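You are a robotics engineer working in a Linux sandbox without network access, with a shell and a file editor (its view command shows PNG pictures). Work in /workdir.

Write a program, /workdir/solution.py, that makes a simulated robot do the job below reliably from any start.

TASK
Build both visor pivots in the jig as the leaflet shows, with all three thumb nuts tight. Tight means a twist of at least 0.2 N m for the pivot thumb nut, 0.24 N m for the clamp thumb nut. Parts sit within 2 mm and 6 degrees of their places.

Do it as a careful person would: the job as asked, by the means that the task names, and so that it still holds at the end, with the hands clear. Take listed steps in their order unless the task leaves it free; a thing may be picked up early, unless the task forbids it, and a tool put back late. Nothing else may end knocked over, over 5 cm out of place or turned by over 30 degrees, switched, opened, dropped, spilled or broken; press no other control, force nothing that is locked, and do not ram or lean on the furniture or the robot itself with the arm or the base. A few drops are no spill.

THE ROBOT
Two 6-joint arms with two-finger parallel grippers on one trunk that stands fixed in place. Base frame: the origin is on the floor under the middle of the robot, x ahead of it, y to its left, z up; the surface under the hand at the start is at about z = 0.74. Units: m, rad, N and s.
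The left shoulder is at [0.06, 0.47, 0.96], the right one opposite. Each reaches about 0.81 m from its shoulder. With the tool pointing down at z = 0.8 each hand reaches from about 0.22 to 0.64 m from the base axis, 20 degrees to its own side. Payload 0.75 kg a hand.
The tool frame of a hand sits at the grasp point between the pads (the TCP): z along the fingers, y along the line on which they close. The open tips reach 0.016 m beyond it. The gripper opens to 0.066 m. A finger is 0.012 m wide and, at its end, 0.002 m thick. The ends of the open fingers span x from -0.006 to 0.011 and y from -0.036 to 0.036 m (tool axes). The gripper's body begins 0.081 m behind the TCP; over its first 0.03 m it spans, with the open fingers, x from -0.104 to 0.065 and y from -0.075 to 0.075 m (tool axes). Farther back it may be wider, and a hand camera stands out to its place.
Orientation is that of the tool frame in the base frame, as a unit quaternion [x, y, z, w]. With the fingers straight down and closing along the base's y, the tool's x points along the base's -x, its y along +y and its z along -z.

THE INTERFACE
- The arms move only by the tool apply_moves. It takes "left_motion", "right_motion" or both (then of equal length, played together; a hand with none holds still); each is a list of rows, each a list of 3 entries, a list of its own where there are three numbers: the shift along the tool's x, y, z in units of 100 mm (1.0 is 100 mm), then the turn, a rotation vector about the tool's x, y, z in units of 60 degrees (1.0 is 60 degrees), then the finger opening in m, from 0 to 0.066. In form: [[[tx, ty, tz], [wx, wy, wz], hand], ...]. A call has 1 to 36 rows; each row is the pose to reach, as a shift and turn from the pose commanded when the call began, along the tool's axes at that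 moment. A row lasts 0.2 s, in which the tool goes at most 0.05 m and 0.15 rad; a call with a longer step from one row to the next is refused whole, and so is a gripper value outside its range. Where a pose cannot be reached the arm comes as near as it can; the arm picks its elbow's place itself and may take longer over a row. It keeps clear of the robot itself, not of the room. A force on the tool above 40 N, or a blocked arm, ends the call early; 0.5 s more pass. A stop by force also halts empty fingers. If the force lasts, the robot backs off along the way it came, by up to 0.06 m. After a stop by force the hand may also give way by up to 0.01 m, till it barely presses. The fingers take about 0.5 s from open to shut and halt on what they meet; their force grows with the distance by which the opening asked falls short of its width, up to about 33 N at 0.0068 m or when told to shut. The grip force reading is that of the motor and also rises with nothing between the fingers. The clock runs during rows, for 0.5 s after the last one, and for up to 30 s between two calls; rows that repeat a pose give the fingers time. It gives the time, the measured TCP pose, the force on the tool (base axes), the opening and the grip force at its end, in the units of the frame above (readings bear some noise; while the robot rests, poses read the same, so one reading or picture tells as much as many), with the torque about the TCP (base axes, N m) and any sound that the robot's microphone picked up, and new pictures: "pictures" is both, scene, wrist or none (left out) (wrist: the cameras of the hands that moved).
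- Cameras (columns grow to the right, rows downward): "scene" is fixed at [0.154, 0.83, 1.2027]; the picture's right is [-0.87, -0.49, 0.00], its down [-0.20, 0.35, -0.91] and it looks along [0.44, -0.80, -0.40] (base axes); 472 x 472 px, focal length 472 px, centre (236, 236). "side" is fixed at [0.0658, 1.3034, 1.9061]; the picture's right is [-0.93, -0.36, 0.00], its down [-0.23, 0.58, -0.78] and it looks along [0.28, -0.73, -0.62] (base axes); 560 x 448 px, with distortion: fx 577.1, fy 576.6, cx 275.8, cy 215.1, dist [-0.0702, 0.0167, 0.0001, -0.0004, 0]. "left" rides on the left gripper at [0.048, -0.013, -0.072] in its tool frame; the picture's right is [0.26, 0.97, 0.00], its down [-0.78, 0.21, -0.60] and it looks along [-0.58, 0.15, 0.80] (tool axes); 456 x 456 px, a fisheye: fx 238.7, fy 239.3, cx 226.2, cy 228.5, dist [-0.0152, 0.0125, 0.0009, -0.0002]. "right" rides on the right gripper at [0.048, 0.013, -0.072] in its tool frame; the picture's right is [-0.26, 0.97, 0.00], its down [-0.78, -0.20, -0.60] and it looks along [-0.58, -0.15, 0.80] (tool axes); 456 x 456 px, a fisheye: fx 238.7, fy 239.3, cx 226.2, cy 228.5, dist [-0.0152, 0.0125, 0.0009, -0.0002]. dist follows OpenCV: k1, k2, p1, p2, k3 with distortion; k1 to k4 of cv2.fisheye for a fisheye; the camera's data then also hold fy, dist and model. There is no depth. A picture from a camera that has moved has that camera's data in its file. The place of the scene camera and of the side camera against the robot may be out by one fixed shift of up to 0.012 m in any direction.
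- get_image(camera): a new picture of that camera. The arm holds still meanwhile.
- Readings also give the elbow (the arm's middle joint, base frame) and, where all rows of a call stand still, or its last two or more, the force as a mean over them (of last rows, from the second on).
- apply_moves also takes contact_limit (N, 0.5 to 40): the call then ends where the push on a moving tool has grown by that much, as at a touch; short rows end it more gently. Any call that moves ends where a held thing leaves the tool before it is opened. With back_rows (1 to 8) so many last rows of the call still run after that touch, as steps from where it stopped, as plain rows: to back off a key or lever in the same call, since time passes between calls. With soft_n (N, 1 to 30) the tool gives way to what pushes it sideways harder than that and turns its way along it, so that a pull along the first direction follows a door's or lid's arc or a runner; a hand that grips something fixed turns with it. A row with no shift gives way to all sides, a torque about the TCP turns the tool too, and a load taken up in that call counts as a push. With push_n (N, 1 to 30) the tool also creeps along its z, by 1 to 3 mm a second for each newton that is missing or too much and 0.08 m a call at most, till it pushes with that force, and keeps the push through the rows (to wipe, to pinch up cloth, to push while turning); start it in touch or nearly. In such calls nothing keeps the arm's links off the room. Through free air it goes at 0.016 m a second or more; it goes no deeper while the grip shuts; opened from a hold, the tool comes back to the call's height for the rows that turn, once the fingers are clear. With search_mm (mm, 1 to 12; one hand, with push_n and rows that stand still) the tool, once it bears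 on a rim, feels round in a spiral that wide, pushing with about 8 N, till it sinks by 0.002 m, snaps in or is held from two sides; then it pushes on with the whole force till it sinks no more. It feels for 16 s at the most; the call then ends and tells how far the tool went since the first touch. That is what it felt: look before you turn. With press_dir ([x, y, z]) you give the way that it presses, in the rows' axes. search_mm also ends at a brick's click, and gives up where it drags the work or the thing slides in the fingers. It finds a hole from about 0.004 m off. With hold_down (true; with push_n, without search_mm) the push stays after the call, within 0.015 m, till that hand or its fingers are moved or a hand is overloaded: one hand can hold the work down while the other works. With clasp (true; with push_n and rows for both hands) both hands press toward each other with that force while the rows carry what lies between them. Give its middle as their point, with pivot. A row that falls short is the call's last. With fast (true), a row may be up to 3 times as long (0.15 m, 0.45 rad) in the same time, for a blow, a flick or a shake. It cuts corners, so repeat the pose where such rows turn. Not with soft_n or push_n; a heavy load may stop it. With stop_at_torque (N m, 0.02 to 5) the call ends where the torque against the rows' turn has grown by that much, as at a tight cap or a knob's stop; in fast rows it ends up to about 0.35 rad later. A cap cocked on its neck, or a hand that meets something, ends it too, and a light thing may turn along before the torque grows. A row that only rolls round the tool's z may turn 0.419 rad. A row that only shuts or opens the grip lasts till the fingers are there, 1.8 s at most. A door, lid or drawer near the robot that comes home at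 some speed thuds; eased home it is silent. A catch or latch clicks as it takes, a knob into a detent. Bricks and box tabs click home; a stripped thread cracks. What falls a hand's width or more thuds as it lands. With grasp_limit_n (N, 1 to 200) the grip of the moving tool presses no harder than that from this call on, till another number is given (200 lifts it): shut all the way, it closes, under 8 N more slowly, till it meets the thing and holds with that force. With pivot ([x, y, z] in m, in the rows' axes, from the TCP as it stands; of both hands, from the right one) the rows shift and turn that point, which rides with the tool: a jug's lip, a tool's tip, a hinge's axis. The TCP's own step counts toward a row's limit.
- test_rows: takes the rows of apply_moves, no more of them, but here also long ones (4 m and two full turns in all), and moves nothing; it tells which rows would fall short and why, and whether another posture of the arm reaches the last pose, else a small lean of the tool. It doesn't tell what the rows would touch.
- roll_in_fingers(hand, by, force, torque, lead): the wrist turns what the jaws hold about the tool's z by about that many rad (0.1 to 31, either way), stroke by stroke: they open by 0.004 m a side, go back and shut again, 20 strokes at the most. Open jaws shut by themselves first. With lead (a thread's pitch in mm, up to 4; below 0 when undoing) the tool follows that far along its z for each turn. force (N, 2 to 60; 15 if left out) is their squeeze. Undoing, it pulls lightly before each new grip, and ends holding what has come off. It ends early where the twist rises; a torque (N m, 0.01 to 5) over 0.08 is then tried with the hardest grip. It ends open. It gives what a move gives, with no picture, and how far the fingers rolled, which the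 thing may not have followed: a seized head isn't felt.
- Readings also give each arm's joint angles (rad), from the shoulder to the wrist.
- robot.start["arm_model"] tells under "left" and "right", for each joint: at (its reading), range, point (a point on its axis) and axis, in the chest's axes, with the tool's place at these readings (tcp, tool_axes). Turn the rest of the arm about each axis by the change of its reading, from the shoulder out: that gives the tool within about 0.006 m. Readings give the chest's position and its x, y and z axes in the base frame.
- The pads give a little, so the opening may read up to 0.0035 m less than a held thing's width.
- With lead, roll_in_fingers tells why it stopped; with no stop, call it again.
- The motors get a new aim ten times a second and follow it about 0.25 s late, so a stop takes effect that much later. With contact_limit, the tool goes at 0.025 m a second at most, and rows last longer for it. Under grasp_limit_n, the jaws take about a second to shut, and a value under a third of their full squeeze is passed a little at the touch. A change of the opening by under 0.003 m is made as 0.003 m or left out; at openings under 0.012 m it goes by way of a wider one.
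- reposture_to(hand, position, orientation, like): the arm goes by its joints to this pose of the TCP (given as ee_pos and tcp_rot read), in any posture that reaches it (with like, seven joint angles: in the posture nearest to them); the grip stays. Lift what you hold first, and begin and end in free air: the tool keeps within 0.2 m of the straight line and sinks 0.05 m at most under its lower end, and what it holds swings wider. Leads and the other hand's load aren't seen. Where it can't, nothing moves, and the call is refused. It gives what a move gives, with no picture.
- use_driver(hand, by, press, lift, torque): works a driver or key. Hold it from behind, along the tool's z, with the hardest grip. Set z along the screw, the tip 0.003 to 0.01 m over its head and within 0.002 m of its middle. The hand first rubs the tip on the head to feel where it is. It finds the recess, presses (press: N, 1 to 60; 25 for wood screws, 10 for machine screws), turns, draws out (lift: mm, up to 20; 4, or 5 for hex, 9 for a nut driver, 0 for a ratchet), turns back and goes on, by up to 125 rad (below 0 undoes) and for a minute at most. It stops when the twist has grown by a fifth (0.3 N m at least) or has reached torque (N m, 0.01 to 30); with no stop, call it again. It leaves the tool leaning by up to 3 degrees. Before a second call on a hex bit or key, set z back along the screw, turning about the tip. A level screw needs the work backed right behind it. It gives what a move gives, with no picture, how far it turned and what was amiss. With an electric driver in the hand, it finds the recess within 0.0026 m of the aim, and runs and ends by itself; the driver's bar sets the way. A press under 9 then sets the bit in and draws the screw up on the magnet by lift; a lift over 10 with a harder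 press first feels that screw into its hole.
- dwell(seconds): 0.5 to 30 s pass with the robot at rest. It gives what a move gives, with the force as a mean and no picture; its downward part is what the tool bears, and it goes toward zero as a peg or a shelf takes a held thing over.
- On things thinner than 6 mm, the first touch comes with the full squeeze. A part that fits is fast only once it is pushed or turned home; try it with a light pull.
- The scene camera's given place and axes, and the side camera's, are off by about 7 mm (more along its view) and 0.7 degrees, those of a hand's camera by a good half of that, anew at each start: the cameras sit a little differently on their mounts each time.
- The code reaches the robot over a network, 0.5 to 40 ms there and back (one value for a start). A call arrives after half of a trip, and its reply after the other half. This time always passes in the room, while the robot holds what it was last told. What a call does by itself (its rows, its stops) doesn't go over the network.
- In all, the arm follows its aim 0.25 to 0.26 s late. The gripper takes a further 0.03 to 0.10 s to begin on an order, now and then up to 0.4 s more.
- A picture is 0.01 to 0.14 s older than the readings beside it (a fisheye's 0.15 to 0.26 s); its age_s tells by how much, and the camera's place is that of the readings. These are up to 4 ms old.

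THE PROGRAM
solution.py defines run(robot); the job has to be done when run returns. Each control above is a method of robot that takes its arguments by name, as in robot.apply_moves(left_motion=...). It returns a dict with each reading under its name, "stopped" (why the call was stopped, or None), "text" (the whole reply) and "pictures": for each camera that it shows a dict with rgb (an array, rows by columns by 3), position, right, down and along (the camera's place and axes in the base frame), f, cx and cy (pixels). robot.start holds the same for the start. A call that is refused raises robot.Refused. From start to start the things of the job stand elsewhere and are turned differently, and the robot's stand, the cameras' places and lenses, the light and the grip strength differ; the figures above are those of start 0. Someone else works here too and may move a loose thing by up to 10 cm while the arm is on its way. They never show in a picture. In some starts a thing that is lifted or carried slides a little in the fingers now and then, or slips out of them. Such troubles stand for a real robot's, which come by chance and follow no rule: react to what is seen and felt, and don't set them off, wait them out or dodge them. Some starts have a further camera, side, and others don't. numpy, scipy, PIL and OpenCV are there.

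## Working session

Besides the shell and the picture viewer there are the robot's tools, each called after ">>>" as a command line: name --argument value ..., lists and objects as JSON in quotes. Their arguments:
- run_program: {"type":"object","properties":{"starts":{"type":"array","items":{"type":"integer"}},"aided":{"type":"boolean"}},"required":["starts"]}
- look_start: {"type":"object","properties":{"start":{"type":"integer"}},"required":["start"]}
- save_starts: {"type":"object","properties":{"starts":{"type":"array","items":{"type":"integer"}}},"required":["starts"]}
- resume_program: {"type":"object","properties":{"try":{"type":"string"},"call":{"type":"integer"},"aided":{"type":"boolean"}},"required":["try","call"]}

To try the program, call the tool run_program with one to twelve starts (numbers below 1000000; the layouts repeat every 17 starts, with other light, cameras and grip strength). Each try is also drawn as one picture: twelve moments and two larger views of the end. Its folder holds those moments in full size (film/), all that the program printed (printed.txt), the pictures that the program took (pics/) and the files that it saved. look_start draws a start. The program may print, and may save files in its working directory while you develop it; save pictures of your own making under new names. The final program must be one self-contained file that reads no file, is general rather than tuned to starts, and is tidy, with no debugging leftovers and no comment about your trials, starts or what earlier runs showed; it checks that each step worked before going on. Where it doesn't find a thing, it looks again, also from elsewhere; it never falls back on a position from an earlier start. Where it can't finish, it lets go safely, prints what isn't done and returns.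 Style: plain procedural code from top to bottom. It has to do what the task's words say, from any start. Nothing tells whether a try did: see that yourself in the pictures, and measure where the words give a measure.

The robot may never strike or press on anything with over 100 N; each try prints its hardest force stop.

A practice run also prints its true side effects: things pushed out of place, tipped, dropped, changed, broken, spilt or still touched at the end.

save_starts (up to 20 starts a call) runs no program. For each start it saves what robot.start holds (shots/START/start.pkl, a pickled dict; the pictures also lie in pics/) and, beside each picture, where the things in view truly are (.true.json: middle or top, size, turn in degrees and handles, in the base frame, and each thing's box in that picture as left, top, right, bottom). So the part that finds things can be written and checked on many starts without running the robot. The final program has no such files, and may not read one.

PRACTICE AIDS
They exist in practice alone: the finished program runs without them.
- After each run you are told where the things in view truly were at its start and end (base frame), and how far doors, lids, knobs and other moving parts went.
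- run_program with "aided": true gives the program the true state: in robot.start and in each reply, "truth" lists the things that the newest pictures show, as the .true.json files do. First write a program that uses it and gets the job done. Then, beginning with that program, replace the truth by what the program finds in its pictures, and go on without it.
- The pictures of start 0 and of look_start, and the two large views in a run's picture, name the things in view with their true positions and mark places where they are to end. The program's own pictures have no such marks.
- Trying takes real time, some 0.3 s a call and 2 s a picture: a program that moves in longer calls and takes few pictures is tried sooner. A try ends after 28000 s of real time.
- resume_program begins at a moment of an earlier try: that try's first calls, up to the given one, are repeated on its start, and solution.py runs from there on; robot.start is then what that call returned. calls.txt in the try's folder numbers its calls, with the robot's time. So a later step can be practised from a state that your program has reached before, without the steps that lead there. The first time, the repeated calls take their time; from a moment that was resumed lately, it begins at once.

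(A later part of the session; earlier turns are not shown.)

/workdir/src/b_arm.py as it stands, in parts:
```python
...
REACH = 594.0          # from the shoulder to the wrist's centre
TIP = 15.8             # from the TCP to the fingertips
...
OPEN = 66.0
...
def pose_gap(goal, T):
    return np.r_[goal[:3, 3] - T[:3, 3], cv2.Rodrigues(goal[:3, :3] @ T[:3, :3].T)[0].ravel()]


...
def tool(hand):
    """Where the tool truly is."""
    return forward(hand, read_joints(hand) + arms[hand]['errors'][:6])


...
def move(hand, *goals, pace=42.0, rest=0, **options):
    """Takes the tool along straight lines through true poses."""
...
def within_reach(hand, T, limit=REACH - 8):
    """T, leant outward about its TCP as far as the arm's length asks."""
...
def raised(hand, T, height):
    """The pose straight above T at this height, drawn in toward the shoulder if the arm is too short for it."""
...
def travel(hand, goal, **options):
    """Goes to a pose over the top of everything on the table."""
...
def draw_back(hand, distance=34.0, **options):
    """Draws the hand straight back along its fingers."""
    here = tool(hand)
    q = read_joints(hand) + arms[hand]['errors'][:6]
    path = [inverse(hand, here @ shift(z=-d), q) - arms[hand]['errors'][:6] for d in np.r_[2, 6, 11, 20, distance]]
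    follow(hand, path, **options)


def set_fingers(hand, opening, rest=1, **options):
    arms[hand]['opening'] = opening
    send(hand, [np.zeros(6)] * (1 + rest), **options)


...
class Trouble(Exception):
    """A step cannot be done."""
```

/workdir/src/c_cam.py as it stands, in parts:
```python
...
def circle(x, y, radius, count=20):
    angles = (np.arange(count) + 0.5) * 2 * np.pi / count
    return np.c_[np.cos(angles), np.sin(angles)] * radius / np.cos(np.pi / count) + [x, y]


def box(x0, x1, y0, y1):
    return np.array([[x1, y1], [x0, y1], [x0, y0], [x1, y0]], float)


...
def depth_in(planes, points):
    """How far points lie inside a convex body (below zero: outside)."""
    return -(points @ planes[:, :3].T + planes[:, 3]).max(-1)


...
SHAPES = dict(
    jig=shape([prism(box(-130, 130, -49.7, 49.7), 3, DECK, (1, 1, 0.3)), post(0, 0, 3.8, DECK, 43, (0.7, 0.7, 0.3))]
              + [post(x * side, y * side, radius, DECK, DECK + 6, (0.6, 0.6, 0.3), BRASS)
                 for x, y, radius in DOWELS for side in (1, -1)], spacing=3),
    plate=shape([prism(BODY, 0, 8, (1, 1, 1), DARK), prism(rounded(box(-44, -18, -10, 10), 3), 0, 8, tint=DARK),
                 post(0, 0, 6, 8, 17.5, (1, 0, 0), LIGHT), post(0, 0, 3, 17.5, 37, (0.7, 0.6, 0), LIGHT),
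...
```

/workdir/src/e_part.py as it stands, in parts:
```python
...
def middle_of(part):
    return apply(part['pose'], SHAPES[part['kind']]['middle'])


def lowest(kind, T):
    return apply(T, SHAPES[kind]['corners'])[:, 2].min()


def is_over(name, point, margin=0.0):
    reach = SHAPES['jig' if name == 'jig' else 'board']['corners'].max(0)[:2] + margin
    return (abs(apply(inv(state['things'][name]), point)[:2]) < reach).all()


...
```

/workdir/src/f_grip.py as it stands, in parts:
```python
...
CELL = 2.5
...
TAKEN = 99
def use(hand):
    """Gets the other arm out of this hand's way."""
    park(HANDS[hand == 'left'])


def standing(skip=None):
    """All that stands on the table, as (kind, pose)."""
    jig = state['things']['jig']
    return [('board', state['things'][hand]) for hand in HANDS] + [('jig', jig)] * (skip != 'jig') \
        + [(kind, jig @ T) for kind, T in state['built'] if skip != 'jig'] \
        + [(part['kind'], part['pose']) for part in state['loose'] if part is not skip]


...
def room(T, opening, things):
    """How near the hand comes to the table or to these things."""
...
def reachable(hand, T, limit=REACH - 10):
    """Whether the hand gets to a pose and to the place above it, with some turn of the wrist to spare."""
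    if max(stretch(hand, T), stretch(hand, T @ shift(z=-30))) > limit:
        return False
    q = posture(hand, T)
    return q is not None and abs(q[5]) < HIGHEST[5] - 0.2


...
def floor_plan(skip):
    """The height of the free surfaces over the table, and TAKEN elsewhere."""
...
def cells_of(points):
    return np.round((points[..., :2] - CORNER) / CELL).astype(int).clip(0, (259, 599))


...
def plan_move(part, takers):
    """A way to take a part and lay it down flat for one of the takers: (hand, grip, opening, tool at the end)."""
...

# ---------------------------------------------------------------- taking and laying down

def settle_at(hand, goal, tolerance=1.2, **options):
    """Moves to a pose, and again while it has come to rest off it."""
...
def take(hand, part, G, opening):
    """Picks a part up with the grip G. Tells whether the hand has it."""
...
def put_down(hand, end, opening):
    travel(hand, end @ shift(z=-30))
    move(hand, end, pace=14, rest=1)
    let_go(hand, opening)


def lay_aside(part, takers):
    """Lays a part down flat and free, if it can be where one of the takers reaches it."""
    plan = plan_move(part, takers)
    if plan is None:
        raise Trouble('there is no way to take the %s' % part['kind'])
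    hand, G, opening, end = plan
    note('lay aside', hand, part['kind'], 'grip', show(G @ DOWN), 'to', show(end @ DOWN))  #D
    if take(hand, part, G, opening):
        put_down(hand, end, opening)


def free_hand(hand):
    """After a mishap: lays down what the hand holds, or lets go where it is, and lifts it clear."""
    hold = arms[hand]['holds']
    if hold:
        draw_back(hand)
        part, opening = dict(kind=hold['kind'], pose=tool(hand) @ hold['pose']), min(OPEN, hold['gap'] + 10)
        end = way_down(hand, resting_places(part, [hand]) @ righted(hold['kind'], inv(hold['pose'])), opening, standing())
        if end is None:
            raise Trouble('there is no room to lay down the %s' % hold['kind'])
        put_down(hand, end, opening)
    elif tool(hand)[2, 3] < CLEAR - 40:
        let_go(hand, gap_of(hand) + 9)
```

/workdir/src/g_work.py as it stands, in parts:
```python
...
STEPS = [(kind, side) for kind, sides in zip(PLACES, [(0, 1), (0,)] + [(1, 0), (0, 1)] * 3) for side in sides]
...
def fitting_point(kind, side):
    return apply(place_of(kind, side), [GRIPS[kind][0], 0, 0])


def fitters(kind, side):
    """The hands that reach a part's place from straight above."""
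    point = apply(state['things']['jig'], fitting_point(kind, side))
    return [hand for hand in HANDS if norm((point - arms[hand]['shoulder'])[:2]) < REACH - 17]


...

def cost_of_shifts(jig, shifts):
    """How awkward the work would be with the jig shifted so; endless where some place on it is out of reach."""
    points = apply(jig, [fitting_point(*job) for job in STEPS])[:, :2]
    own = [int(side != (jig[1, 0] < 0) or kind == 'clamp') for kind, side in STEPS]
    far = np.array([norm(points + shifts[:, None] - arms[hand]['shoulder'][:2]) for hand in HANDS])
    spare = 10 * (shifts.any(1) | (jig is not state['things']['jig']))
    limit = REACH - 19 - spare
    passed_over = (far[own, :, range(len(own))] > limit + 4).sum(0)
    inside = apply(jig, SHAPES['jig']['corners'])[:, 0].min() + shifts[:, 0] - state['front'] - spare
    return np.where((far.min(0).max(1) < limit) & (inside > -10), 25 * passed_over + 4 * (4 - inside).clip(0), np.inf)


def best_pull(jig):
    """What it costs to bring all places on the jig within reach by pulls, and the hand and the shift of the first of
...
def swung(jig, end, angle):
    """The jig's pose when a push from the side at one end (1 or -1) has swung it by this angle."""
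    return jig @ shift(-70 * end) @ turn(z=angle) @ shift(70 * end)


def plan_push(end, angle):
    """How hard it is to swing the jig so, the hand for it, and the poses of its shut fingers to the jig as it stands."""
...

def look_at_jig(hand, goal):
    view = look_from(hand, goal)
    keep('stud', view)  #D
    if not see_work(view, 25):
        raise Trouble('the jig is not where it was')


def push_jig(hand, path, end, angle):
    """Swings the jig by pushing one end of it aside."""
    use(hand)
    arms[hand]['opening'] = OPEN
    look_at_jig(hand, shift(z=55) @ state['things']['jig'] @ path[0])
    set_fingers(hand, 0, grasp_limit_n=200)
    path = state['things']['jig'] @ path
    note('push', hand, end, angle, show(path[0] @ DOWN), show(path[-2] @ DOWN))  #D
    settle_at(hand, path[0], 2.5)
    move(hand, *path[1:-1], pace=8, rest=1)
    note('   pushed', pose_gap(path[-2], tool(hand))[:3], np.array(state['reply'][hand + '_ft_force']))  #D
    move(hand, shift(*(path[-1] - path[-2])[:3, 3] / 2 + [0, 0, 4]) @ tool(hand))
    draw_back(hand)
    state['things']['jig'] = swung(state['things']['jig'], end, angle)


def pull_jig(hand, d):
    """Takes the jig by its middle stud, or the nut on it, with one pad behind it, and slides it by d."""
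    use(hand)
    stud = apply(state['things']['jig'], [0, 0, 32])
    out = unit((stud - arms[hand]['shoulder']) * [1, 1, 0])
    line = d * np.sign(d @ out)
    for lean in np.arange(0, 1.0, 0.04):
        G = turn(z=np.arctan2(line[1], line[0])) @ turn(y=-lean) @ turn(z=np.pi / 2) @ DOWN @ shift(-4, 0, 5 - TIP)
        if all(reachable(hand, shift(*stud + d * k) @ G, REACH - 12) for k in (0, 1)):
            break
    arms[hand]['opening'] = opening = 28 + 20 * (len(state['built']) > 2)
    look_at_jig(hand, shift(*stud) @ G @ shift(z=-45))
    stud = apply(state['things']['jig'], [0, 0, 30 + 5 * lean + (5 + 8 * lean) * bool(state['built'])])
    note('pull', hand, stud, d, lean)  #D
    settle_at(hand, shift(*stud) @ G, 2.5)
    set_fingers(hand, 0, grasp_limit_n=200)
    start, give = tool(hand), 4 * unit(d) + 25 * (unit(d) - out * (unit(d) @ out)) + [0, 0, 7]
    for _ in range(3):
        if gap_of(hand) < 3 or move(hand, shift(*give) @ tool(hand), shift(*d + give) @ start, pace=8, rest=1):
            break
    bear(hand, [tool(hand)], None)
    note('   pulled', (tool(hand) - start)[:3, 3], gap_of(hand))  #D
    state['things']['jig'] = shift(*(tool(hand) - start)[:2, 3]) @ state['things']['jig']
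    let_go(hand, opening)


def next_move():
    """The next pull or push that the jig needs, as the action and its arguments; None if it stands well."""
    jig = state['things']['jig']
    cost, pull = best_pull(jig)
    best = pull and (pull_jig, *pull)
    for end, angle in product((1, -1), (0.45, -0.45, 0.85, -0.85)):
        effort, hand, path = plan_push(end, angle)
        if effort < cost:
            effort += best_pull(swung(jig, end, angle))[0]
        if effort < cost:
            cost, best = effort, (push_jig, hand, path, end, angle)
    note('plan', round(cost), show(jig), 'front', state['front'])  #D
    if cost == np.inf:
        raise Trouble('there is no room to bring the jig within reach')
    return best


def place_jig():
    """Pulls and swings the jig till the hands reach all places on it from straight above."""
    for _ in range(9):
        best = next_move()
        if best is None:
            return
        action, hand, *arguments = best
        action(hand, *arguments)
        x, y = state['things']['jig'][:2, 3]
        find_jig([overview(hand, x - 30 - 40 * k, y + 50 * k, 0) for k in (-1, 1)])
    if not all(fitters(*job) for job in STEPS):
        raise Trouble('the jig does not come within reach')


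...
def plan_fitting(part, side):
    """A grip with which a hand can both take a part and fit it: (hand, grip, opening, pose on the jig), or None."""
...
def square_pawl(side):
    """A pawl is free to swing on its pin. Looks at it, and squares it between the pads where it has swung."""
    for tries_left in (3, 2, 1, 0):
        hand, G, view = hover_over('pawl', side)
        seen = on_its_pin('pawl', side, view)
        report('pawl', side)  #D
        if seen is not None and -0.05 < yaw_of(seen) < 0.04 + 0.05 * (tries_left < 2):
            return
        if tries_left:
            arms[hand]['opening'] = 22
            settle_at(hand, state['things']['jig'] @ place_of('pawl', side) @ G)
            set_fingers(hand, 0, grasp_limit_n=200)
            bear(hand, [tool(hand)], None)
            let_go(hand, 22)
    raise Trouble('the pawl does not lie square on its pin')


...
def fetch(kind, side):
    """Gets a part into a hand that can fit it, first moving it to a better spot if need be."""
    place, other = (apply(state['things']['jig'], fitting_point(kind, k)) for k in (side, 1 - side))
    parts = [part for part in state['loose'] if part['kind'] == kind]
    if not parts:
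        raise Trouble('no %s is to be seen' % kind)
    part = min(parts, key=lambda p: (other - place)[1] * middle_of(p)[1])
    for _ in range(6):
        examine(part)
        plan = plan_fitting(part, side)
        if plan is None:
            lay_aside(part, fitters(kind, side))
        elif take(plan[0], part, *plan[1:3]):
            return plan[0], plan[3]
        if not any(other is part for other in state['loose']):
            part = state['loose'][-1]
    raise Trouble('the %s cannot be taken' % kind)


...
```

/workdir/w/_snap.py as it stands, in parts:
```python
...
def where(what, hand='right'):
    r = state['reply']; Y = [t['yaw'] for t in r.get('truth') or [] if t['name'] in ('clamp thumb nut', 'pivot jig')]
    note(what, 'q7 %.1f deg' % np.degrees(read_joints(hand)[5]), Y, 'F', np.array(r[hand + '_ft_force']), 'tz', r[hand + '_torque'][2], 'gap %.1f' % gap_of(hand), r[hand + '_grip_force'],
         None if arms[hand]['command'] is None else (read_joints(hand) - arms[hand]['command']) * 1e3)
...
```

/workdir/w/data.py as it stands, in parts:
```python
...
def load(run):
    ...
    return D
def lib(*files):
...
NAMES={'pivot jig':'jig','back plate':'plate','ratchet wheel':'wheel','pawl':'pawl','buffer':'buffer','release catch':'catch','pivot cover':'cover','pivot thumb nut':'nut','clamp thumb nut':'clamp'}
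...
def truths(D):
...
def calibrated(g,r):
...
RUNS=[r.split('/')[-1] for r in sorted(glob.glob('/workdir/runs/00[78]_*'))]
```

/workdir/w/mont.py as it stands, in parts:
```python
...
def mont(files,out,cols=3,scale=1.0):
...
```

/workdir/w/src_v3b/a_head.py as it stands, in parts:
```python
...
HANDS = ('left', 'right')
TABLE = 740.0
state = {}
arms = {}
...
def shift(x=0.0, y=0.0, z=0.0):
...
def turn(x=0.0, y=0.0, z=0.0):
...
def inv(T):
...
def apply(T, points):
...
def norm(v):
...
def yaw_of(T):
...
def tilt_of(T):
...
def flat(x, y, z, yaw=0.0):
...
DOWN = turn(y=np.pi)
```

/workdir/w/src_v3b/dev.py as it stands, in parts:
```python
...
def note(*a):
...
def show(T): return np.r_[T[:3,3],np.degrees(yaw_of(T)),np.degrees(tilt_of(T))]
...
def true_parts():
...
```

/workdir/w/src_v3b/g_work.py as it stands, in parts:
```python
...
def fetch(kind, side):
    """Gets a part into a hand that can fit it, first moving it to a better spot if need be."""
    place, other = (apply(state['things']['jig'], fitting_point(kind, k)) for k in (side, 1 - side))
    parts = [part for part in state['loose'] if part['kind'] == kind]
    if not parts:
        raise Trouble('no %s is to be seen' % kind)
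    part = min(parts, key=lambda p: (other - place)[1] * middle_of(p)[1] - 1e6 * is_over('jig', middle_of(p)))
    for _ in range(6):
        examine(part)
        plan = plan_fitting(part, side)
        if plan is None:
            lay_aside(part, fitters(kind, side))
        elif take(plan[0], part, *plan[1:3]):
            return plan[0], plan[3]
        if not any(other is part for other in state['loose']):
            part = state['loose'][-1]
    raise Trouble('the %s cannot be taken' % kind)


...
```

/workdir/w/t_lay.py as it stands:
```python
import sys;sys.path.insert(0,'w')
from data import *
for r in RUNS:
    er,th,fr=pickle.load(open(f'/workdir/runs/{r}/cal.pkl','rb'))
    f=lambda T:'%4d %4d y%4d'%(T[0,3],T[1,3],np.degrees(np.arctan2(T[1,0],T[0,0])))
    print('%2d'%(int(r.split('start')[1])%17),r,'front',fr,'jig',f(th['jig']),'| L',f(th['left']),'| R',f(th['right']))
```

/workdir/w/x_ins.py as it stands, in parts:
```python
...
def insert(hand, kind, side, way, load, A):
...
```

```bash
cd /workdir; export OMP_NUM_THREADS=1 OPENBLAS_NUM_THREADS=1; python - <<'EOF'
p='src/g_work.py'; s=open(p).read()
s=s.replace("""            arms[hand]['opening'] = 22
""","""            set_fingers(hand, 22, rest=0)
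""")
s=s.replace("(other - place)[1] * middle_of(p)[1])","(other - place)[1] * middle_of(p)[1] - 1e6 * is_over('jig', middle_of(p)))")
open(p,'w').write(s)
EOF
cat > w/t_plan.py <<'EOF'
import sys,time;sys.path.insert(0,'w')
from data import *
import os;os.chdir('/tmp')
g=lib(*sorted(glob.glob('/workdir/src/[a-z]_*.py')),'/workdir/src/dev.py');G=type('G',(),g);g['note']=lambda *a:None
for r in sys.argv[1:] or RUNS:
    D,th=calibrated(g,r);G.state.update(things=th,built=[]);G.TRUTH.clear()
    for t in truths(D):G.TRUTH[t['name'],round(t['centre'][1],2)]=t
    G.state['loose']=G.true_parts();t0=time.time()
    P=[];j0=G.show(th['jig'])
    try:
        for k in range(8):
            p=G.next_move()
            if not p: break
            if p[0] is G.pull_jig:
                P.append(p[1][0]+'%d,%d'%tuple(p[2][:2]));th['jig']=G.shift(*p[2])@th['jig']
            else:
                P.append(p[1][0]+' PUSH end%d %.2f lean%.2f'%(p[3],p[4],max(G.tilt_of(T@G.DOWN) for T in p[2])));th['jig']=G.swung(th['jig'],p[3],p[4])
    except Exception as e: print(r,e,P);continue
    print('%2d'%(int(r.split('start')[1])%17),'front',G.state['front'],j0[[0,1,3]].round(),P,G.show(th['jig'])[[0,1,3]].round(),'in',round(G.apply(th['jig'],G.SHAPES['jig']['corners'])[:,0].min()-G.state['front']),'%.1fs'%(time.time()-t0))
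    lev=lambda x:740+8*any(G.is_over(h,x) for h in G.HANDS)
    for p in G.state['loose']:
        c=G.apply(p['pose'],G.SHAPES[p['kind']]['corners'])
        if max(lev(x) for x in c)>741: p['pose'][2,3]=748
    o=[]
    for kind,side in G.STEPS:
        place=G.apply(th['jig'],G.fitting_point(kind,side));other=G.apply(th['jig'],G.fitting_point(kind,1-side))
        part=min((p for p in G.state['loose'] if p['kind']==kind),key=lambda p:(other-place)[1]*G.middle_of(p)[1]);s=kind[:3]+':'
        for k in range(3):
            pl=G.plan_fitting(part,side)
            if pl: s+=pl[0][0].upper();break
            t0=time.time();pl=G.plan_move(part,G.fitters(kind,side))
            if not pl: s+='NONE';break
            s+=pl[0][0]+'%d'%np.degrees(G.tilt_of(pl[1]@G.DOWN))+('(%ds)'%(time.time()-t0) if time.time()-t0>3 else '');T=pl[3]@G.inv(pl[1]);part['pose']=G.flat(*T[:2,3],lev(T[:3,3]),G.yaw_of(T))
        o.append(s);G.state['loose']=[p for p in G.state['loose'] if p is not part]
    print('    ',*o,flush=True)
EOF
python w/t_plan.py
```

```text
 0 front 282.5 [509.  -8. 156.] ['r PUSH end1 -0.45 lean0.34', 'l-17,10', 'r-99,-67'] [411. -40. 130.] in 6 2.4s
     pla:L pla:R cla:R paw:r7R paw:l7L buf:L buf:R cat:R cat:L whe:L whe:R cov:r0R cov:L nut:L nut:R
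 1 front 237.5 [474. -47. 135.] ['r-27,-28', 'l-45,39'] [401. -36. 135.] in 37 1.9s
     pla:L pla:R cla:R paw:R paw:L buf:L buf:R cat:R cat:L whe:L whe:R cov:R cov:L nut:l14L nut:R
 2 front 235.0 [483. 206.  24.] [] [483. 206.  24.] in 109 1.3s
     pla:L pla:r0L cla:r7L paw:r0L paw:L buf:L buf:r0L cat:r0L cat:L whe:L whe:r0L cov:r7L cov:L nut:L nut:r0L
 3 front 235.0 [549.  -5.   1.] ['l-35,34', 'l-107,104'] [405. 134.   1.] in 40 2.5s
     pla:L pla:r0L cla:r0L paw:r0L paw:L buf:L buf:r0L cat:L cat:r0L whe:L whe:r0L cov:r0L cov:L nut:L nut:r0L
008_start21 cannot convert float infinity to integer []
 5 front 230.0 [533. -35.  96.] ['r-70,-38', 'l-53,44'] [409. -29.  96.] in 117 2.1s
     pla:L pla:R cla:R paw:R paw:L buf:L buf:R cat:R cat:L whe:L whe:R cov:R cov:L nut:L nut:R
 7 front 235.0 [459. 111. 149.] ['l11,-16', 'r-41,-56', 'r PUSH end1 -0.45 lean0.42', 'l-34,36', 'r-53,-84'] [363.  12. 124.] in 14 3.3s
     pla:L pla:R cla:R paw:R paw:L buf:L buf:R cat:R cat:l0L whe:L whe:R cov:R cov:L nut:L nut:R
 8 front 292.5 [512.  -0.  90.] ['r-50,-32', 'l-63,48'] [398.  17.  90.] in 55 2.3s
     pla:L pla:R cla:r37L paw:R paw:L buf:l7L buf:R cat:R cat:L whe:L whe:R cov:R cov:l22L nut:L nut:R
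 9 front 242.5 [459. 124.  55.] [] [459. 124.  55.] in 101 2.0s
     pla:L pla:r0L cla:r0L paw:r0L paw:L buf:L buf:r0L cat:r0L cat:L whe:L whe:r0L cov:r0L cov:L nut:L nut:r0L
10 front 245.0 [422.  70. 176.] ['l-28,52'] [393. 123. 176.] in 15 2.3s
     pla:L pla:r0L cla:r29L paw:l0L paw:r0L buf:L buf:r0L cat:r0L cat:L whe:L whe:r0L cov:r0L cov:L nut:L nut:r0L
12 front 245.0 [ 425. -136.  174.] ['r-14,-13'] [ 410. -149.  174.] in 31 1.7s
     pla:l0R pla:R cla:R paw:l0R paw:R buf:l0R buf:R cat:R cat:l0R whe:l0R whe:R cov:R cov:l0R nut:l0R nut:R
13 front 202.5 [423.  92. 158.] ['l-41,43'] [381. 135. 158.] in 39 1.0s
     pla:L pla:r0L cla:r0L paw:r0L paw:L buf:L buf:r0L cat:r0L cat:L whe:L whe:r0L cov:r0L cov:L nut:L nut:r0L
14 front 242.5 [476. 122. 119.] ['l-61,51'] [414. 173. 119.] in 65 0.8s
     pla:L pla:r0L cla:r0L paw:r0L paw:L buf:L buf:r0L cat:r0L cat:l0L whe:L whe:r0L cov:r0L cov:L nut:L nut:r0L
15 front 237.5 [487.  27.   4.] ['l-90,93'] [397. 121.   4.] in 26 2.4s
     pla:L pla:r0L cla:r0L paw:r0L paw:L buf:L buf:r0L cat:L cat:r0L whe:L whe:r0L cov:r0L cov:L nut:L nut:r0L
```

```bash
cd /workdir; export OMP_NUM_THREADS=1 OPENBLAS_NUM_THREADS=1; python w/t_lay.py; cat > w/t_pl2.py <<'EOF'
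import sys,time;sys.path.insert(0,'w')
from data import *
import os;os.chdir('/tmp')
g=lib(*sorted(glob.glob('/workdir/src/[a-z]_*.py')),'/workdir/src/dev.py');G=type('G',(),g);g['note']=lambda *a:None
r=sys.argv[1]
D,th=calibrated(g,r);G.state.update(things=th,built=[]);G.TRUTH.clear()
for t in truths(D):G.TRUTH[t['name'],round(t['centre'][1],2)]=t
G.state['loose']=G.true_parts()
jig=th['jig'];print(G.best_pull(jig))
for end in (1,-1):
  for a in (.45,-.45,.85,-.85,1.2,-1.2):
    e=G.plan_push(end,a);print(end,a,e[:2],G.best_pull(G.swung(jig,end,a))[0],G.show(G.swung(jig,end,a)))
pl=G.floor_plan(None);im=np.dstack([np.where(pl==8,120,np.where(pl>8,255,0)).astype(np.uint8)]*3)
im[G.cells_of(np.array([G.state['front'],0]))[0]]=(0,0,255)
for h in G.HANDS:
    c=(G.arms[h]['shoulder'][:2]-G.CORNER)/2.5;cv2.circle(im,(int(c[1]),int(c[0])),int(565/2.5),(0,255,0))
cv2.imwrite('/workdir/w/a.png',cv2.resize(im[::-1,::-1][40:,60:540],None,fx=2,fy=2))
EOF
python w/t_pl2.py 008_start21
```

```text
 0 007_start0 front 282.5 jig  509   -7 y 156 | L  506  305 y   1 | R  497 -301 y   0
 1 007_start1 front 237.5 jig  474  -47 y 134 | L  444  255 y  -2 | R  434 -353 y   0
 2 008_start19 front 235.0 jig  483  205 y  23 | L  440  458 y   0 | R  455 -148 y   0
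 3 008_start20 front 235.0 jig  548   -5 y   0 | L  420  339 y   2 | R  445 -257 y   0
 4 008_start21 front 287.5 jig  516   36 y 167 | L  506  312 y  -1 | R  499 -288 y   7
 5 008_start22 front 230.0 jig  533  -34 y  95 | L  425  242 y   1 | R  441 -358 y   0
 7 008_start24 front 235.0 jig  458  111 y 149 | L  442  370 y  -1 | R  435 -252 y   0
 8 008_start25 front 292.5 jig  511    0 y  89 | L  485  275 y   0 | R  471 -308 y   0
 9 008_start26 front 242.5 jig  458  124 y  55 | L  432  411 y   0 | R  442 -199 y   0
10 008_start27 front 245.0 jig  421   70 y 175 | L  425  456 y   0 | R  443 -157 y  -1
12 008_start29 front 245.0 jig  424 -135 y 174 | L  440  249 y   0 | R  406 -368 y  -2
13 008_start30 front 202.5 jig  422   91 y 158 | L  383  410 y   0 | R  383 -223 y  -5
14 008_start31 front 242.5 jig  475  121 y 119 | L  441  454 y   0 | R  418 -158 y  -1
15 008_start32 front 237.5 jig  487   26 y   4 | L  398  379 y   0 | R  426 -248 y -14
(np.float64(inf), None)
1 0.45 (inf, None) inf [ 516.9    5.1  740.  -167.     0. ]
1 -0.45 (np.float64(180.26790404314244), 'right') inf [530.4  64.5 740.  141.5   0. ]
1 0.85 (inf, None) inf [ 528.5  -20.2  740.  -144.1    0. ]
1 -0.85 (inf, None) 1325.8456354682316 [551.7  82.4 740.  118.5   0. ]
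1 1.2 (inf, None) 396.13175267982996 [ 546.   -37.1  740.  -124.     0. ]
1 -1.2 (inf, None) 6279.040000000002 [574.8  90.2 740.   98.5   0. ]
-1 0.45 (inf, None) inf [ 516.8   67.6  740.  -167.     0. ]
-1 -0.45 (inf, None) inf [503.3   8.2 740.  141.5   0. ]
-1 0.85 (inf, None) 3679.9560899191756 [ 505.2   92.9  740.  -144.1    0. ]
-1 -0.85 (inf, None) 175.67999999999995 [482.   -9.7 740.  118.5   0. ]
-1 1.2 (inf, None) 3306.0800000000004 [ 487.7  109.9  740.  -124.     0. ]
-1 -1.2 (inf, None) 126.43999999999993 [458.9 -17.4 740.   98.5   0. ]
```

View /workdir/w/a.png

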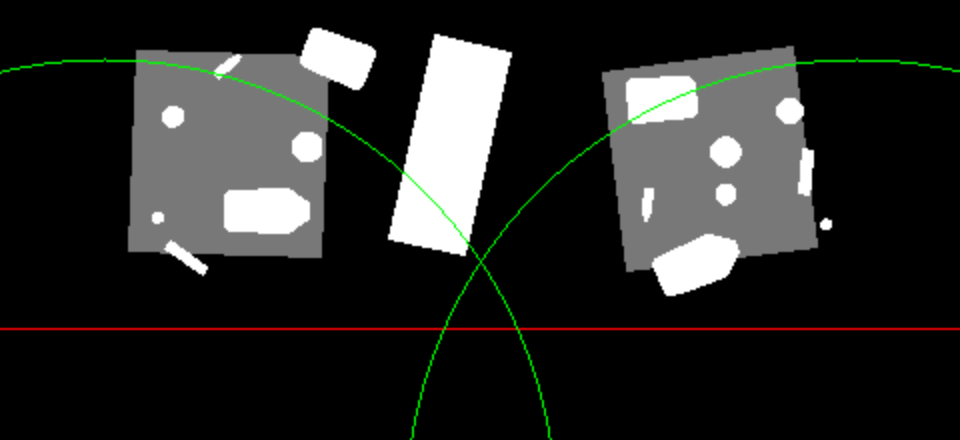

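```bash
cd /workdir; export OMP_NUM_THREADS=1 OPENBLAS_NUM_THREADS=1; python - <<'EOF'
p='src/g_work.py'; s=open(p).read()
def sub(a,b,new):
    global s
    i=s.index(a); j=s.index(b,i+1) if b else len(s)
    s=s[:i]+new+s[j:]
sub('def cost_of_shifts','def look_at_jig','''# The jig's moves are planned on a grid of stands, each a place on the table (x + iy) and a yaw.
STAND_STEP = np.array([6.0, 6.0, 0.3])
STAND_GRID = (57, 81, 9)
OWN_STAND = (46, 40, 4)
PUSHED_AT, SWINGS_ABOUT = 105.0, -70.0       # along the jig


def as_complex(points):
    return points[..., 0] + 1j * points[..., 1]


def look_up(image, places):
    return image[tuple(cells_of(np.c_[places.real, places.imag]).T)]


def cost_of_stands(at, yaw, spare):
    """How awkward the work would be with the jig standing so; endless where some place on it is out of reach."""
    points = at + np.exp(1j * yaw) * as_complex(np.array([[fitting_point(*job)] for job in STEPS]))
    left, right = (abs(points - as_complex(arms[hand]['shoulder'])) + spare for hand in HANDS)
    from_right = np.array([(side != (np.sin(yaw) < 0)) | (kind == 'clamp') for kind, side in STEPS])
    passed_over = (np.where(from_right, right, left) > REACH - 15).sum(0)
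    inside = at.real - 130 * abs(np.cos(yaw)) - 50 * abs(np.sin(yaw)) - state['front'] - spare
    return np.where((np.minimum(left, right).max(0) < REACH - 19) & (inside > -10),
                    25 * passed_over + 4 * (4 - inside).clip(0), np.inf)


def tolls_of(at, yaw, own):
    """What it costs to pass through each stand: little over the bare table, much where loose parts lie."""
    plan, covered = floor_plan('jig'), np.zeros((2, len(at)))
    plan[:cells_of(np.array([state['front'] - 15, 0]))[0]] = 8
    for angle in np.unique(yaw):
        outline = apply(turn(z=angle), np.c_[box(-133, 133, -53, 53), np.zeros(4)])[:, 1::-1] / CELL + 60
        under = cv2.fillConvexPoly(np.zeros((121, 121), np.float32), np.round(outline).astype(np.int32), 1)
        for row, height in zip(covered, (8, TAKEN)):
            row[yaw == angle] = look_up(cv2.filter2D(np.float32(plan == height), -1, under), at[yaw == angle])
    barred, parts = covered
    return np.where(barred < barred[own] + 0.5, 180 * (parts > 0.5) + 6 * (barred > 0.5), np.inf)


def moves_from(at, yaw, own):
    """Each pull and push: what it is from the jig's own stand, and for all stands where it leads and what it costs.
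    An arm is strong enough for these only near the line to its shoulder."""
    def index(places, yaws):
        steps = np.c_[places.real - at[0].real, places.imag - at[0].imag, yaws - yaw[0]] / STAND_STEP
        return np.ravel_multi_index(tuple(steps.round().astype(int).T), STAND_GRID, 'clip').astype(np.int32)

    toll, crowded = tolls_of(at, yaw, own), cv2.dilate(floor_plan('jig'), np.ones((15, 15))) > 0
    for hand, way, slant in product(HANDS, (1, -1), (0, 0.24, -0.24)):
        line = as_complex(arms[hand]['shoulder']) - at
        along, cost = way * line / abs(line) * np.exp(1j * slant), 60.0
        for length in range(6, 181, 6):
            to, far = index(at + along * length, yaw), np.maximum(abs(line), abs(line - along * length))
            cost = cost + toll[to] + 3.5 - way + 5 * abs(slant) + np.where(far < REACH + 105, far > REACH + 40, np.inf)
            if length == 18 or length > 18 and length % 12 == 0:
                d = along[own] * length
                yield (pull_jig, hand, np.array([d.real, d.imag, 0])), to, np.float32(cost)
    for hand, end, sense in product(HANDS, (1, -1), (1, -1)):
        pivot, lever = at + SWINGS_ABOUT * end * np.exp(1j * yaw), end * (PUSHED_AT - SWINGS_ABOUT - 65j * sense)
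        cost = np.where(look_up(crowded, pivot + lever * np.exp(1j * yaw)), np.inf, 110)
        for angle in sense * STAND_STEP[2] * np.arange(4):
            heading = np.exp(1j * (yaw + angle))
            to = index(pivot - SWINGS_ABOUT * end * heading, yaw + angle)
            line = pivot + lever * heading - as_complex(arms[hand]['shoulder'])
            across, beyond = abs(np.cos(np.angle(line / heading))), (abs(line) - REACH + 14).clip(0)
            cost = cost + np.where((across < 0.8) & (beyond < 100), 15 * across + beyond / 5 + 4 * toll[to], np.inf)
            if angle:
                yield (push_jig, hand, end, angle), to, np.float32(cost)


def next_move():
    """The first move on the cheapest way to a good stand, as an action and its arguments; None if the jig has one."""
    jig, own = state['things']['jig'], np.ravel_multi_index(OWN_STAND, STAND_GRID)
    steps = (np.indices(STAND_GRID).reshape(3, -1).T - OWN_STAND) * STAND_STEP
    at, yaw = as_complex(jig[:2, 3] + steps[:, :2]), yaw_of(jig) + steps[:, 2]
    moves, value = list(moves_from(at, yaw, own)), np.float32(cost_of_stands(at, yaw, 10 * steps.any(1)))
    stay = value[own]
    for _ in range(5):
        for _, to, cost in moves:
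            value = np.minimum(value, cost + value[to])
    note('plan', value[own], stay, show(jig), 'front', state['front'])  #D
    if value[own] == np.inf:
        raise Trouble('there is no room to bring the jig within reach')
    return min(moves, key=lambda m: m[2][own] + value[m[1][own]])[0] if value[own] < stay else None


def swung(end, angle):
    """The jig's pose when a push from the side at one end (1 or -1) has swung it by this angle."""
    return state['things']['jig'] @ shift(SWINGS_ABOUT * end) @ turn(z=angle) @ shift(-SWINGS_ABOUT * end)


def push_path(hand, end, angle):
    """The poses with which shut fingers come up to the jig's side, swing it and leave it."""
    toward = np.sign(end * angle)
    for way, face in ((1, 11), (-1, 5)):
        touch = flat(PUSHED_AT * end, -toward * (50 + face), 7 + TIP, -way * toward * np.pi / 2) @ DOWN
        stages = [(0, 12)] + [(k, 0) for k in np.linspace(0, 1.05, 7)] + [(1.05, 14)]
        path = [within_reach(hand, swung(end, angle * k) @ touch @ shift(-way * back), REACH - 14) for k, back in stages]
        if all(reachable(hand, T, REACH) for T in path):
            return path
    raise Trouble('the %s hand cannot swing the jig' % hand)


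''')
sub('def push_jig','def pull_jig','''def push_jig(hand, end, angle):
    """Swings the jig by pushing one end of it aside."""
    use(hand)
    arms[hand]['opening'] = OPEN
    look_at_jig(hand, raised(hand, push_path(hand, end, angle)[0], TABLE + 80))
    set_fingers(hand, 0, grasp_limit_n=200)
    path = push_path(hand, end, angle)
    note('push', hand, end, angle, show(path[0] @ DOWN), show(path[-2] @ DOWN))  #D
    settle_at(hand, path[0], 2.5)
    move(hand, *path[1:-1], pace=8, rest=1)
    note('   pushed', pose_gap(path[-2], tool(hand))[:3], np.array(state['reply'][hand + '_ft_force']))  #D
    move(hand, shift(*(path[-1] - path[-2])[:2, 3], 4) @ tool(hand))
    draw_back(hand)
    state['things']['jig'] = swung(end, angle)


''')
i=s.index('def next_move():\n    """The next pull'); j=s.index('def place_jig'); s=s[:i]+s[j:]
open(p,'w').write(s)
p='w/t_plan.py'; s=open(p).read()
s=s.replace("""(p[3],p[4],max(G.tilt_of(T@G.DOWN) for T in p[2])));th['jig']=G.swung(th['jig'],p[3],p[4])""","""(p[2],p[3],max(G.tilt_of(T@G.DOWN) for T in G.push_path(*p[1:]))));th['jig']=G.swung(p[2],p[3])""")
s=s.replace("    lev=lambda","    if os.environ.get('Q'): continue\n    lev=lambda")
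open(p,'w').write(s)
EOF
Q=1 /usr/bin/time -v python w/t_plan.py 2>&1 | grep -v "^\s" ; python build.py dev; python w/lint.py
```

```text
bash: line 331: /usr/bin/time: No such file or directory
1968 lines
unused: ['BRASS', 'time', 'true_parts']
long lines [1933, 1948, 1950, 1953, 1957, 1965, 1968]
```

```bash
cd /workdir; export OMP_NUM_THREADS=1 OPENBLAS_NUM_THREADS=1; Q=1 python w/t_plan.py
```

```text
 0 front 282.5 [509.  -8. 156.] ['r-58,-60', 'r PUSH end1 -0.90 lean0.34', 'l-39,45', 'r-57,-43'] [400. -27. 105.] in 37 3.7s
 1 front 237.5 [474. -47. 135.] ['l-37,46', 'r-37,-46'] [399. -47. 135.] in 35 2.2s
 2 front 235.0 [483. 206.  24.] [] [483. 206.  24.] in 109 0.8s
 3 front 235.0 [549.  -5.   1.] ['l-51,30', 'l-100,102'] [396. 128.   1.] in 30 2.1s
 4 front 287.5 [517.  36. 167.] ['r-72,-80', 'r PUSH end1 -0.60 lean0.04', 'r PUSH end-1 -0.90 lean0.58'] [407. -26.  81.] in 51 3.0s
 5 front 230.0 [533. -35.  96.] ['r-73,-40', 'l-55,46'] [405. -29.  96.] in 113 2.2s
 7 front 235.0 [459. 111. 149.] ['l-21,11', 'l-15,8', 'l17,-16', 'r-69,-65', 'r PUSH end-1 -0.90 lean0.58'] [319.  15.  98.] in 17 4.4s
 8 front 292.5 [512.  -0.  90.] ['r-50,-32', 'l-29,37', 'r-22,-28'] [409. -23.  90.] in 67 3.0s
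 9 front 242.5 [459. 124.  55.] [] [459. 124.  55.] in 101 0.7s
10 front 245.0 [422.  70. 176.] ['l-34,63'] [388. 134. 176.] in 9 1.4s
12 front 245.0 [ 425. -136.  174.] ['r PUSH end1 -0.90 lean0.00', 'l-27,39', 'l-10,14'] [418. -30. 123.] in 61 2.9s
13 front 202.5 [423.  92. 158.] ['l-41,43'] [381. 135. 158.] in 39 1.4s
14 front 242.5 [476. 122. 119.] ['l-64,53'] [411. 176. 119.] in 62 1.5s
15 front 237.5 [487.  27.   4.] ['l-111,70'] [376.  97.   4.] in 5 1.5s
```

```bash
cd /workdir; export OMP_NUM_THREADS=1 OPENBLAS_NUM_THREADS=1; sed -i 's/np.exp(1j \* slant), 60.0/np.exp(1j * slant), 90.0/; s/np.inf, 110)/np.inf, 150)/' src/g_work.py; python w/t_plan.py; cat > w/t_pl2.py <<'EOF'
import sys,time;sys.path.insert(0,'w')
from data import *
import os;os.chdir('/tmp')
g=lib(*sorted(glob.glob('/workdir/src/[a-z]_*.py')),'/workdir/src/dev.py');G=type('G',(),g);g['note']=lambda *a:None
out=[]
for r in sys.argv[1:]:
    D,th=calibrated(g,r);G.state.update(things=th,built=[]);G.TRUTH.clear()
    for t in truths(D):G.TRUTH[t['name'],round(t['centre'][1],2)]=t
    G.state['loose']=G.true_parts()
    pl=G.floor_plan(None);im=np.dstack([np.where(pl==8,120,np.where(pl>8,255,0)).astype(np.uint8)]*3)
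    im[G.cells_of(np.array([G.state['front'],0]))[0]]=(0,0,255)
    for h in G.HANDS:
        c=(G.arms[h]['shoulder'][:2]-G.CORNER)/2.5;cv2.circle(im,(int(c[1]),int(c[0])),int(565/2.5),(0,255,0))
    for k in range(8):
        p=G.next_move()
        if not p: break
        th['jig']=G.shift(*p[2])@th['jig'] if p[0] is G.pull_jig else G.swung(p[2],p[3])
        cv2.polylines(im,[G.cells_of(G.apply(th['jig'],np.c_[G.box(-130,130,-50,50),np.zeros(4)]))[:,::-1].astype(np.int32)],True,(255,80*k,0))
    out.append(cv2.resize(im[::-1,::-1][50:,100:500],None,fx=1.5,fy=1.5))
mont(out,'/workdir/w/a.png',2)
EOF
python w/t_pl2.py 007_start0 008_start21 008_start24 008_start29
```

```text
 0 front 282.5 [509.  -8. 156.] ['r-58,-60', 'r PUSH end1 -0.90 lean0.34', 'l-39,45', 'r-57,-43'] [400. -27. 105.] in 37 3.8s
     pla:L pla:R cla:R paw:r7R paw:l7L buf:L buf:R cat:R cat:L whe:L whe:R cov:r0R cov:L nut:L nut:R
 1 front 237.5 [474. -47. 135.] ['l-37,46', 'r-37,-46'] [399. -47. 135.] in 35 2.0s
     pla:L pla:R cla:R paw:R paw:L buf:L buf:R cat:R cat:L whe:L whe:R cov:R cov:L nut:l14L nut:R
 2 front 235.0 [483. 206.  24.] [] [483. 206.  24.] in 109 0.7s
     pla:L pla:r0L cla:r7L paw:r0L paw:L buf:L buf:r0L cat:r0L cat:L whe:L whe:r0L cov:r7L cov:L nut:L nut:r0L
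 3 front 235.0 [549.  -5.   1.] ['l-34,33', 'l-111,108'] [402. 137.   1.] in 37 2.2s
     pla:L pla:r0L cla:r0L paw:r0L paw:L buf:L buf:r0L cat:L cat:r0L whe:L whe:r0L cov:r0L cov:L nut:L nut:r0L
 4 front 287.5 [517.  36. 167.] ['r-69,-47', 'r PUSH end1 -0.90 lean0.50', 'r-87,-63'] [398. -27. 116.] in 10 2.6s
     pla:L pla:R cla:R paw:R paw:L buf:L buf:R cat:R cat:L whe:L whe:R cov:R cov:NONE nut:L nut:R
 5 front 230.0 [533. -35.  96.] ['r-73,-40', 'l-55,46'] [405. -29.  96.] in 113 2.1s
     pla:L pla:R cla:R paw:R paw:L buf:L buf:R cat:R cat:L whe:L whe:R cov:R cov:L nut:L nut:R
 7 front 235.0 [459. 111. 149.] ['l-21,11', 'l-15,8', 'l17,-16', 'r-69,-65', 'r PUSH end-1 -0.90 lean0.58'] [319.  15.  98.] in 17 4.2s
     pla:L pla:R cla:R paw:R paw:L buf:L buf:R cat:R cat:L whe:L whe:R cov:R cov:L nut:L nut:R
 8 front 292.5 [512.  -0.  90.] ['r-50,-32', 'l-29,37', 'r-22,-28'] [409. -23.  90.] in 67 2.8s
     pla:L pla:R cla:R paw:R paw:L buf:l7L buf:R cat:R cat:L whe:L whe:R cov:R cov:l22L nut:L nut:R
 9 front 242.5 [459. 124.  55.] [] [459. 124.  55.] in 101 0.7s
     pla:L pla:r0L cla:r0L paw:r0L paw:L buf:L buf:r0L cat:r0L cat:L whe:L whe:r0L cov:r0L cov:L nut:L nut:r0L
10 front 245.0 [422.  70. 176.] ['l-34,63'] [388. 134. 176.] in 9 1.4s
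     pla:L pla:r0L cla:r29L paw:l0L paw:r0L buf:L buf:r0L cat:r0L cat:L whe:L whe:r0L cov:r0L cov:L nut:L nut:r0L
12 front 245.0 [ 425. -136.  174.] ['r-13,-12'] [ 411. -148.  174.] in 32 1.4s
     pla:l0R pla:R cla:R paw:l0R paw:R buf:l0R buf:R cat:R cat:l0R whe:l0R whe:R cov:R cov:l0R nut:l0R nut:R
13 front 202.5 [423.  92. 158.] ['l-41,43'] [381. 135. 158.] in 39 1.4s
     pla:L pla:r0L cla:r0L paw:r0L paw:L buf:L buf:r0L cat:r0L cat:L whe:L whe:r0L cov:r0L cov:L nut:L nut:r0L
14 front 242.5 [476. 122. 119.] ['l-64,53'] [411. 176. 119.] in 62 1.3s
     pla:L pla:r0L cla:r0L paw:r0L paw:L buf:L buf:r0L cat:r0L cat:l0L whe:L whe:r0L cov:r0L cov:L nut:L nut:r0L
15 front 237.5 [487.  27.   4.] ['l-91,94'] [396. 122.   4.] in 25 1.4s
     pla:L pla:r0L cla:r0L paw:r0L paw:L buf:L buf:r0L cat:L cat:r0L whe:L whe:r0L cov:r0L cov:L nut:L nut:r0L
```

View /workdir/w/a.png

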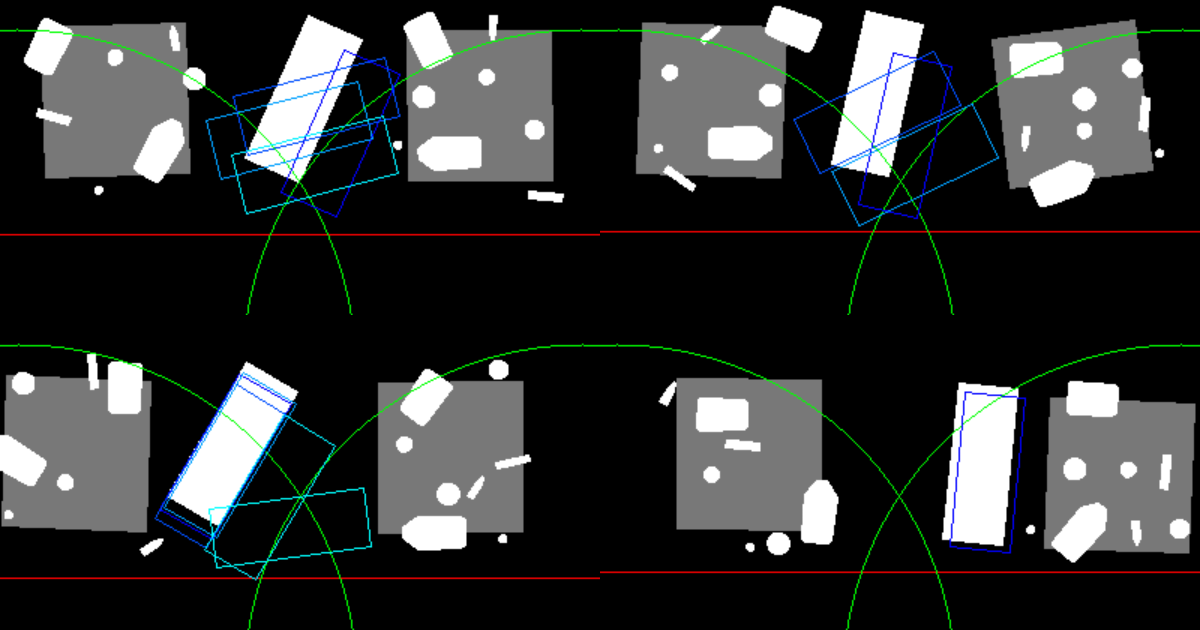

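```bash
cd /workdir; export OMP_NUM_THREADS=1 OPENBLAS_NUM_THREADS=1; cat > /tmp/q.py <<'EOF'
import sys;sys.path.insert(0,'/workdir/w')
from data import *
import json
for d in sorted(glob.glob('/workdir/shots/*'),key=lambda d:int(d.split('/')[-1])):
    n=int(d.split('/')[-1]); T={}
    for f in glob.glob(d+'/pics/*.true.json'):
        L=json.load(open(f)); L=L if isinstance(L,list) else L.get('things',L)
        for t in L: T[t['name'],tuple(t['centre'])]=t
    o=[]
    for t in T.values():
        c=np.array(t['centre'])*1e3; r=min(np.hypot(c[0]-60,c[1]-s) for s in (470,-470))
        if t['name'] in NAMES and t['name']!='pivot jig' and (r>590 or t.get('tilt',0)>40) or 'leaf' in t['name']: o.append('%s(%d,%d) r%d y%d t%d'%(NAMES.get(t['name'],'LEAF'),c[0],c[1],r,t['yaw'],t.get('tilt',0)))
    print(n%17,n,*o)
EOF
python /tmp/q.py
```

```text
0 0 pawl(606,204) r607 y-171 t0 cover(601,-220) r595 y-154 t0
1 1 nut(583,125) r626 y44 t0
2 2 cover(530,-100) r598 y-91 t0
3 3
4 4 cover(616,176) r628 y69 t8
5 5
6 6
7 7
8 8 cover(625,183) r633 y98 t10
9 9 nut(311,370) r270 y122 t43
10 10 pawl(334,324) r310 y167 t90 clamp(557,-25) r667 y-101 t23
11 11 buffer(538,-28) r651 y-79 t0 cover(562,-106) r620 y-91 t0
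12 12
13 13
14 14 buffer(414,603) r378 y157 t180
15 15
16 16
```

```bash
cd /workdir; export OMP_NUM_THREADS=1 OPENBLAS_NUM_THREADS=1; python - <<'EOF'
p='src/f_grip.py'; s=open(p).read()
def sub(a,b,new):
    global s
    i=s.index(a); j=s.index(b,i+1) if b else len(s)
    s=s[:i]+new+s[j:]
s=s.replace('''# ---------------------------------------------------------------- taking and laying down
''','''def plan_drag(part, hand):
    """A way to draw a part toward the shoulder with shut fingers behind it: (poses of the tool, shift), or None."""
    middle, things, found = middle_of(part), standing(part), []
    points, inward = apply(part['pose'], SHAPES[part['kind']]['edges'][:, :3]), arms[hand]['shoulder'] - middle
    for slant, height in product(np.arange(-1, 1.1, 0.2), (2.5, 10.5)):
        U = flat(*middle[:2], TABLE + height, np.arctan2(inward[1], inward[0]) + slant)
        along, aside, up = apply(inv(U), points).T
        path = [within_reach(hand, U @ flat(along[abs(aside) < 12].min() + x, 0, TIP, np.pi) @ DOWN, REACH - 14)
                for x in range(-22, 51, 12)]
        if up[abs(aside) < 12].max() > 3 and all(reachable(hand, T, REACH) and room(T, 0, things) > 1 for T in path):
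            rub = max(depth_in(SHAPES[kind]['hull'], apply(inv(T), points + U[:3, 0] * d)).max()
                      for kind, T in things for d in (20, 40, 60))
            found.append((max(rub, 0) + 3 * abs(slant) + height / 2, path, 57 * U[:3, 0]))
    return min(found, key=lambda c: c[0])[1:] if found else None


# ---------------------------------------------------------------- taking and laying down
''')
sub('def lay_aside','def free_hand','''def draw_near(part):
    """Draws a part toward the nearer shoulder."""
    hand = min(HANDS, key=lambda h: norm(middle_of(part) - arms[h]['shoulder']))
    plan = plan_drag(part, hand)
    if plan is None:
        raise Trouble('there is no way to take the %s' % part['kind'])
    path, d = plan
    note('drag', hand, part['kind'], show(path[0] @ DOWN), d)  #D
    use(hand)
    set_fingers(hand, 0, grasp_limit_n=200)
    travel(hand, path[0] @ shift(z=-30))
    settle_at(hand, path[0])
    move(hand, *path[1:], pace=8, rest=1)
    note('   dragged', pose_gap(path[-1], tool(hand))[:3])  #D
    move(hand, shift(*d[:2] / -8, 3) @ tool(hand))
    draw_back(hand)
    part['pose'] = shift(*d) @ part['pose']


def lay_aside(part, takers):
    """Lays a part down flat and free, if it can be where one of the takers reaches it. With no grip, draws it nearer."""
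    plan = plan_move(part, takers)
    if plan is None:
        return draw_near(part)
    hand, G, opening, end = plan
    note('lay aside', hand, part['kind'], 'grip', show(G @ DOWN), 'to', show(end @ DOWN))  #D
    if take(hand, part, G, opening):
        put_down(hand, end, opening)


''')
open(p,'w').write(s)
EOF
cat > w/t_drag.py <<'EOF'
import sys,time;sys.path.insert(0,'w')
from data import *
import os;os.chdir('/tmp')
g=lib(*sorted(glob.glob('/workdir/src/[a-z]_*.py')),'/workdir/src/dev.py');G=type('G',(),g);g['note']=lambda *a:None
D,th=calibrated(g,'008_start21');G.state.update(things=th,built=[]);G.TRUTH.clear()
for t in truths(D):G.TRUTH[t['name'],round(t['centre'][1],2)]=t
G.state['loose']=G.true_parts();th['jig']=G.flat(398,-27,740,2.0)
p=max((p for p in G.state['loose'] if p['kind']=='cover'),key=lambda p:p['pose'][1,3])
print(G.show(p['pose']))
p['pose']=G.shift(z=0)@p['pose']@G.shift(-24)@G.turn(y=-0.14)@G.shift(24);p['pose'][2,3]+=740-G.lowest('cover',p['pose'])
print(G.show(p['pose']),G.middle_of(p))
for k in range(3):
    t=time.time();pl=G.plan_move(p,['left']);print('move',pl and (pl[0],np.degrees(G.tilt_of(pl[1]@G.DOWN))),time.time()-t)
    if pl:break
    t=time.time();path,d=G.plan_drag(p,'left');print([G.show(T@G.DOWN) for T in (path[0],path[-1])],d,time.time()-t);p['pose']=G.shift(*d)@p['pose']
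EOF
python w/t_drag.py
```

```text
[619.4 160.6 740.   69.    0. ]
[619.3 160.4 743.3  69.    8. ] [625.5 176.5 749.8]
move None 1.5037283897399902
[array([682. , 183.4, 766.3,   7. ,  32.1]), array([610.6, 174.6, 766.3,   7. ,  13.8])] [-56.6  -6.9   0. ] 0.2336111068725586
move ('left', np.float64(8.139407782557779)) 1.4417388439178467
```

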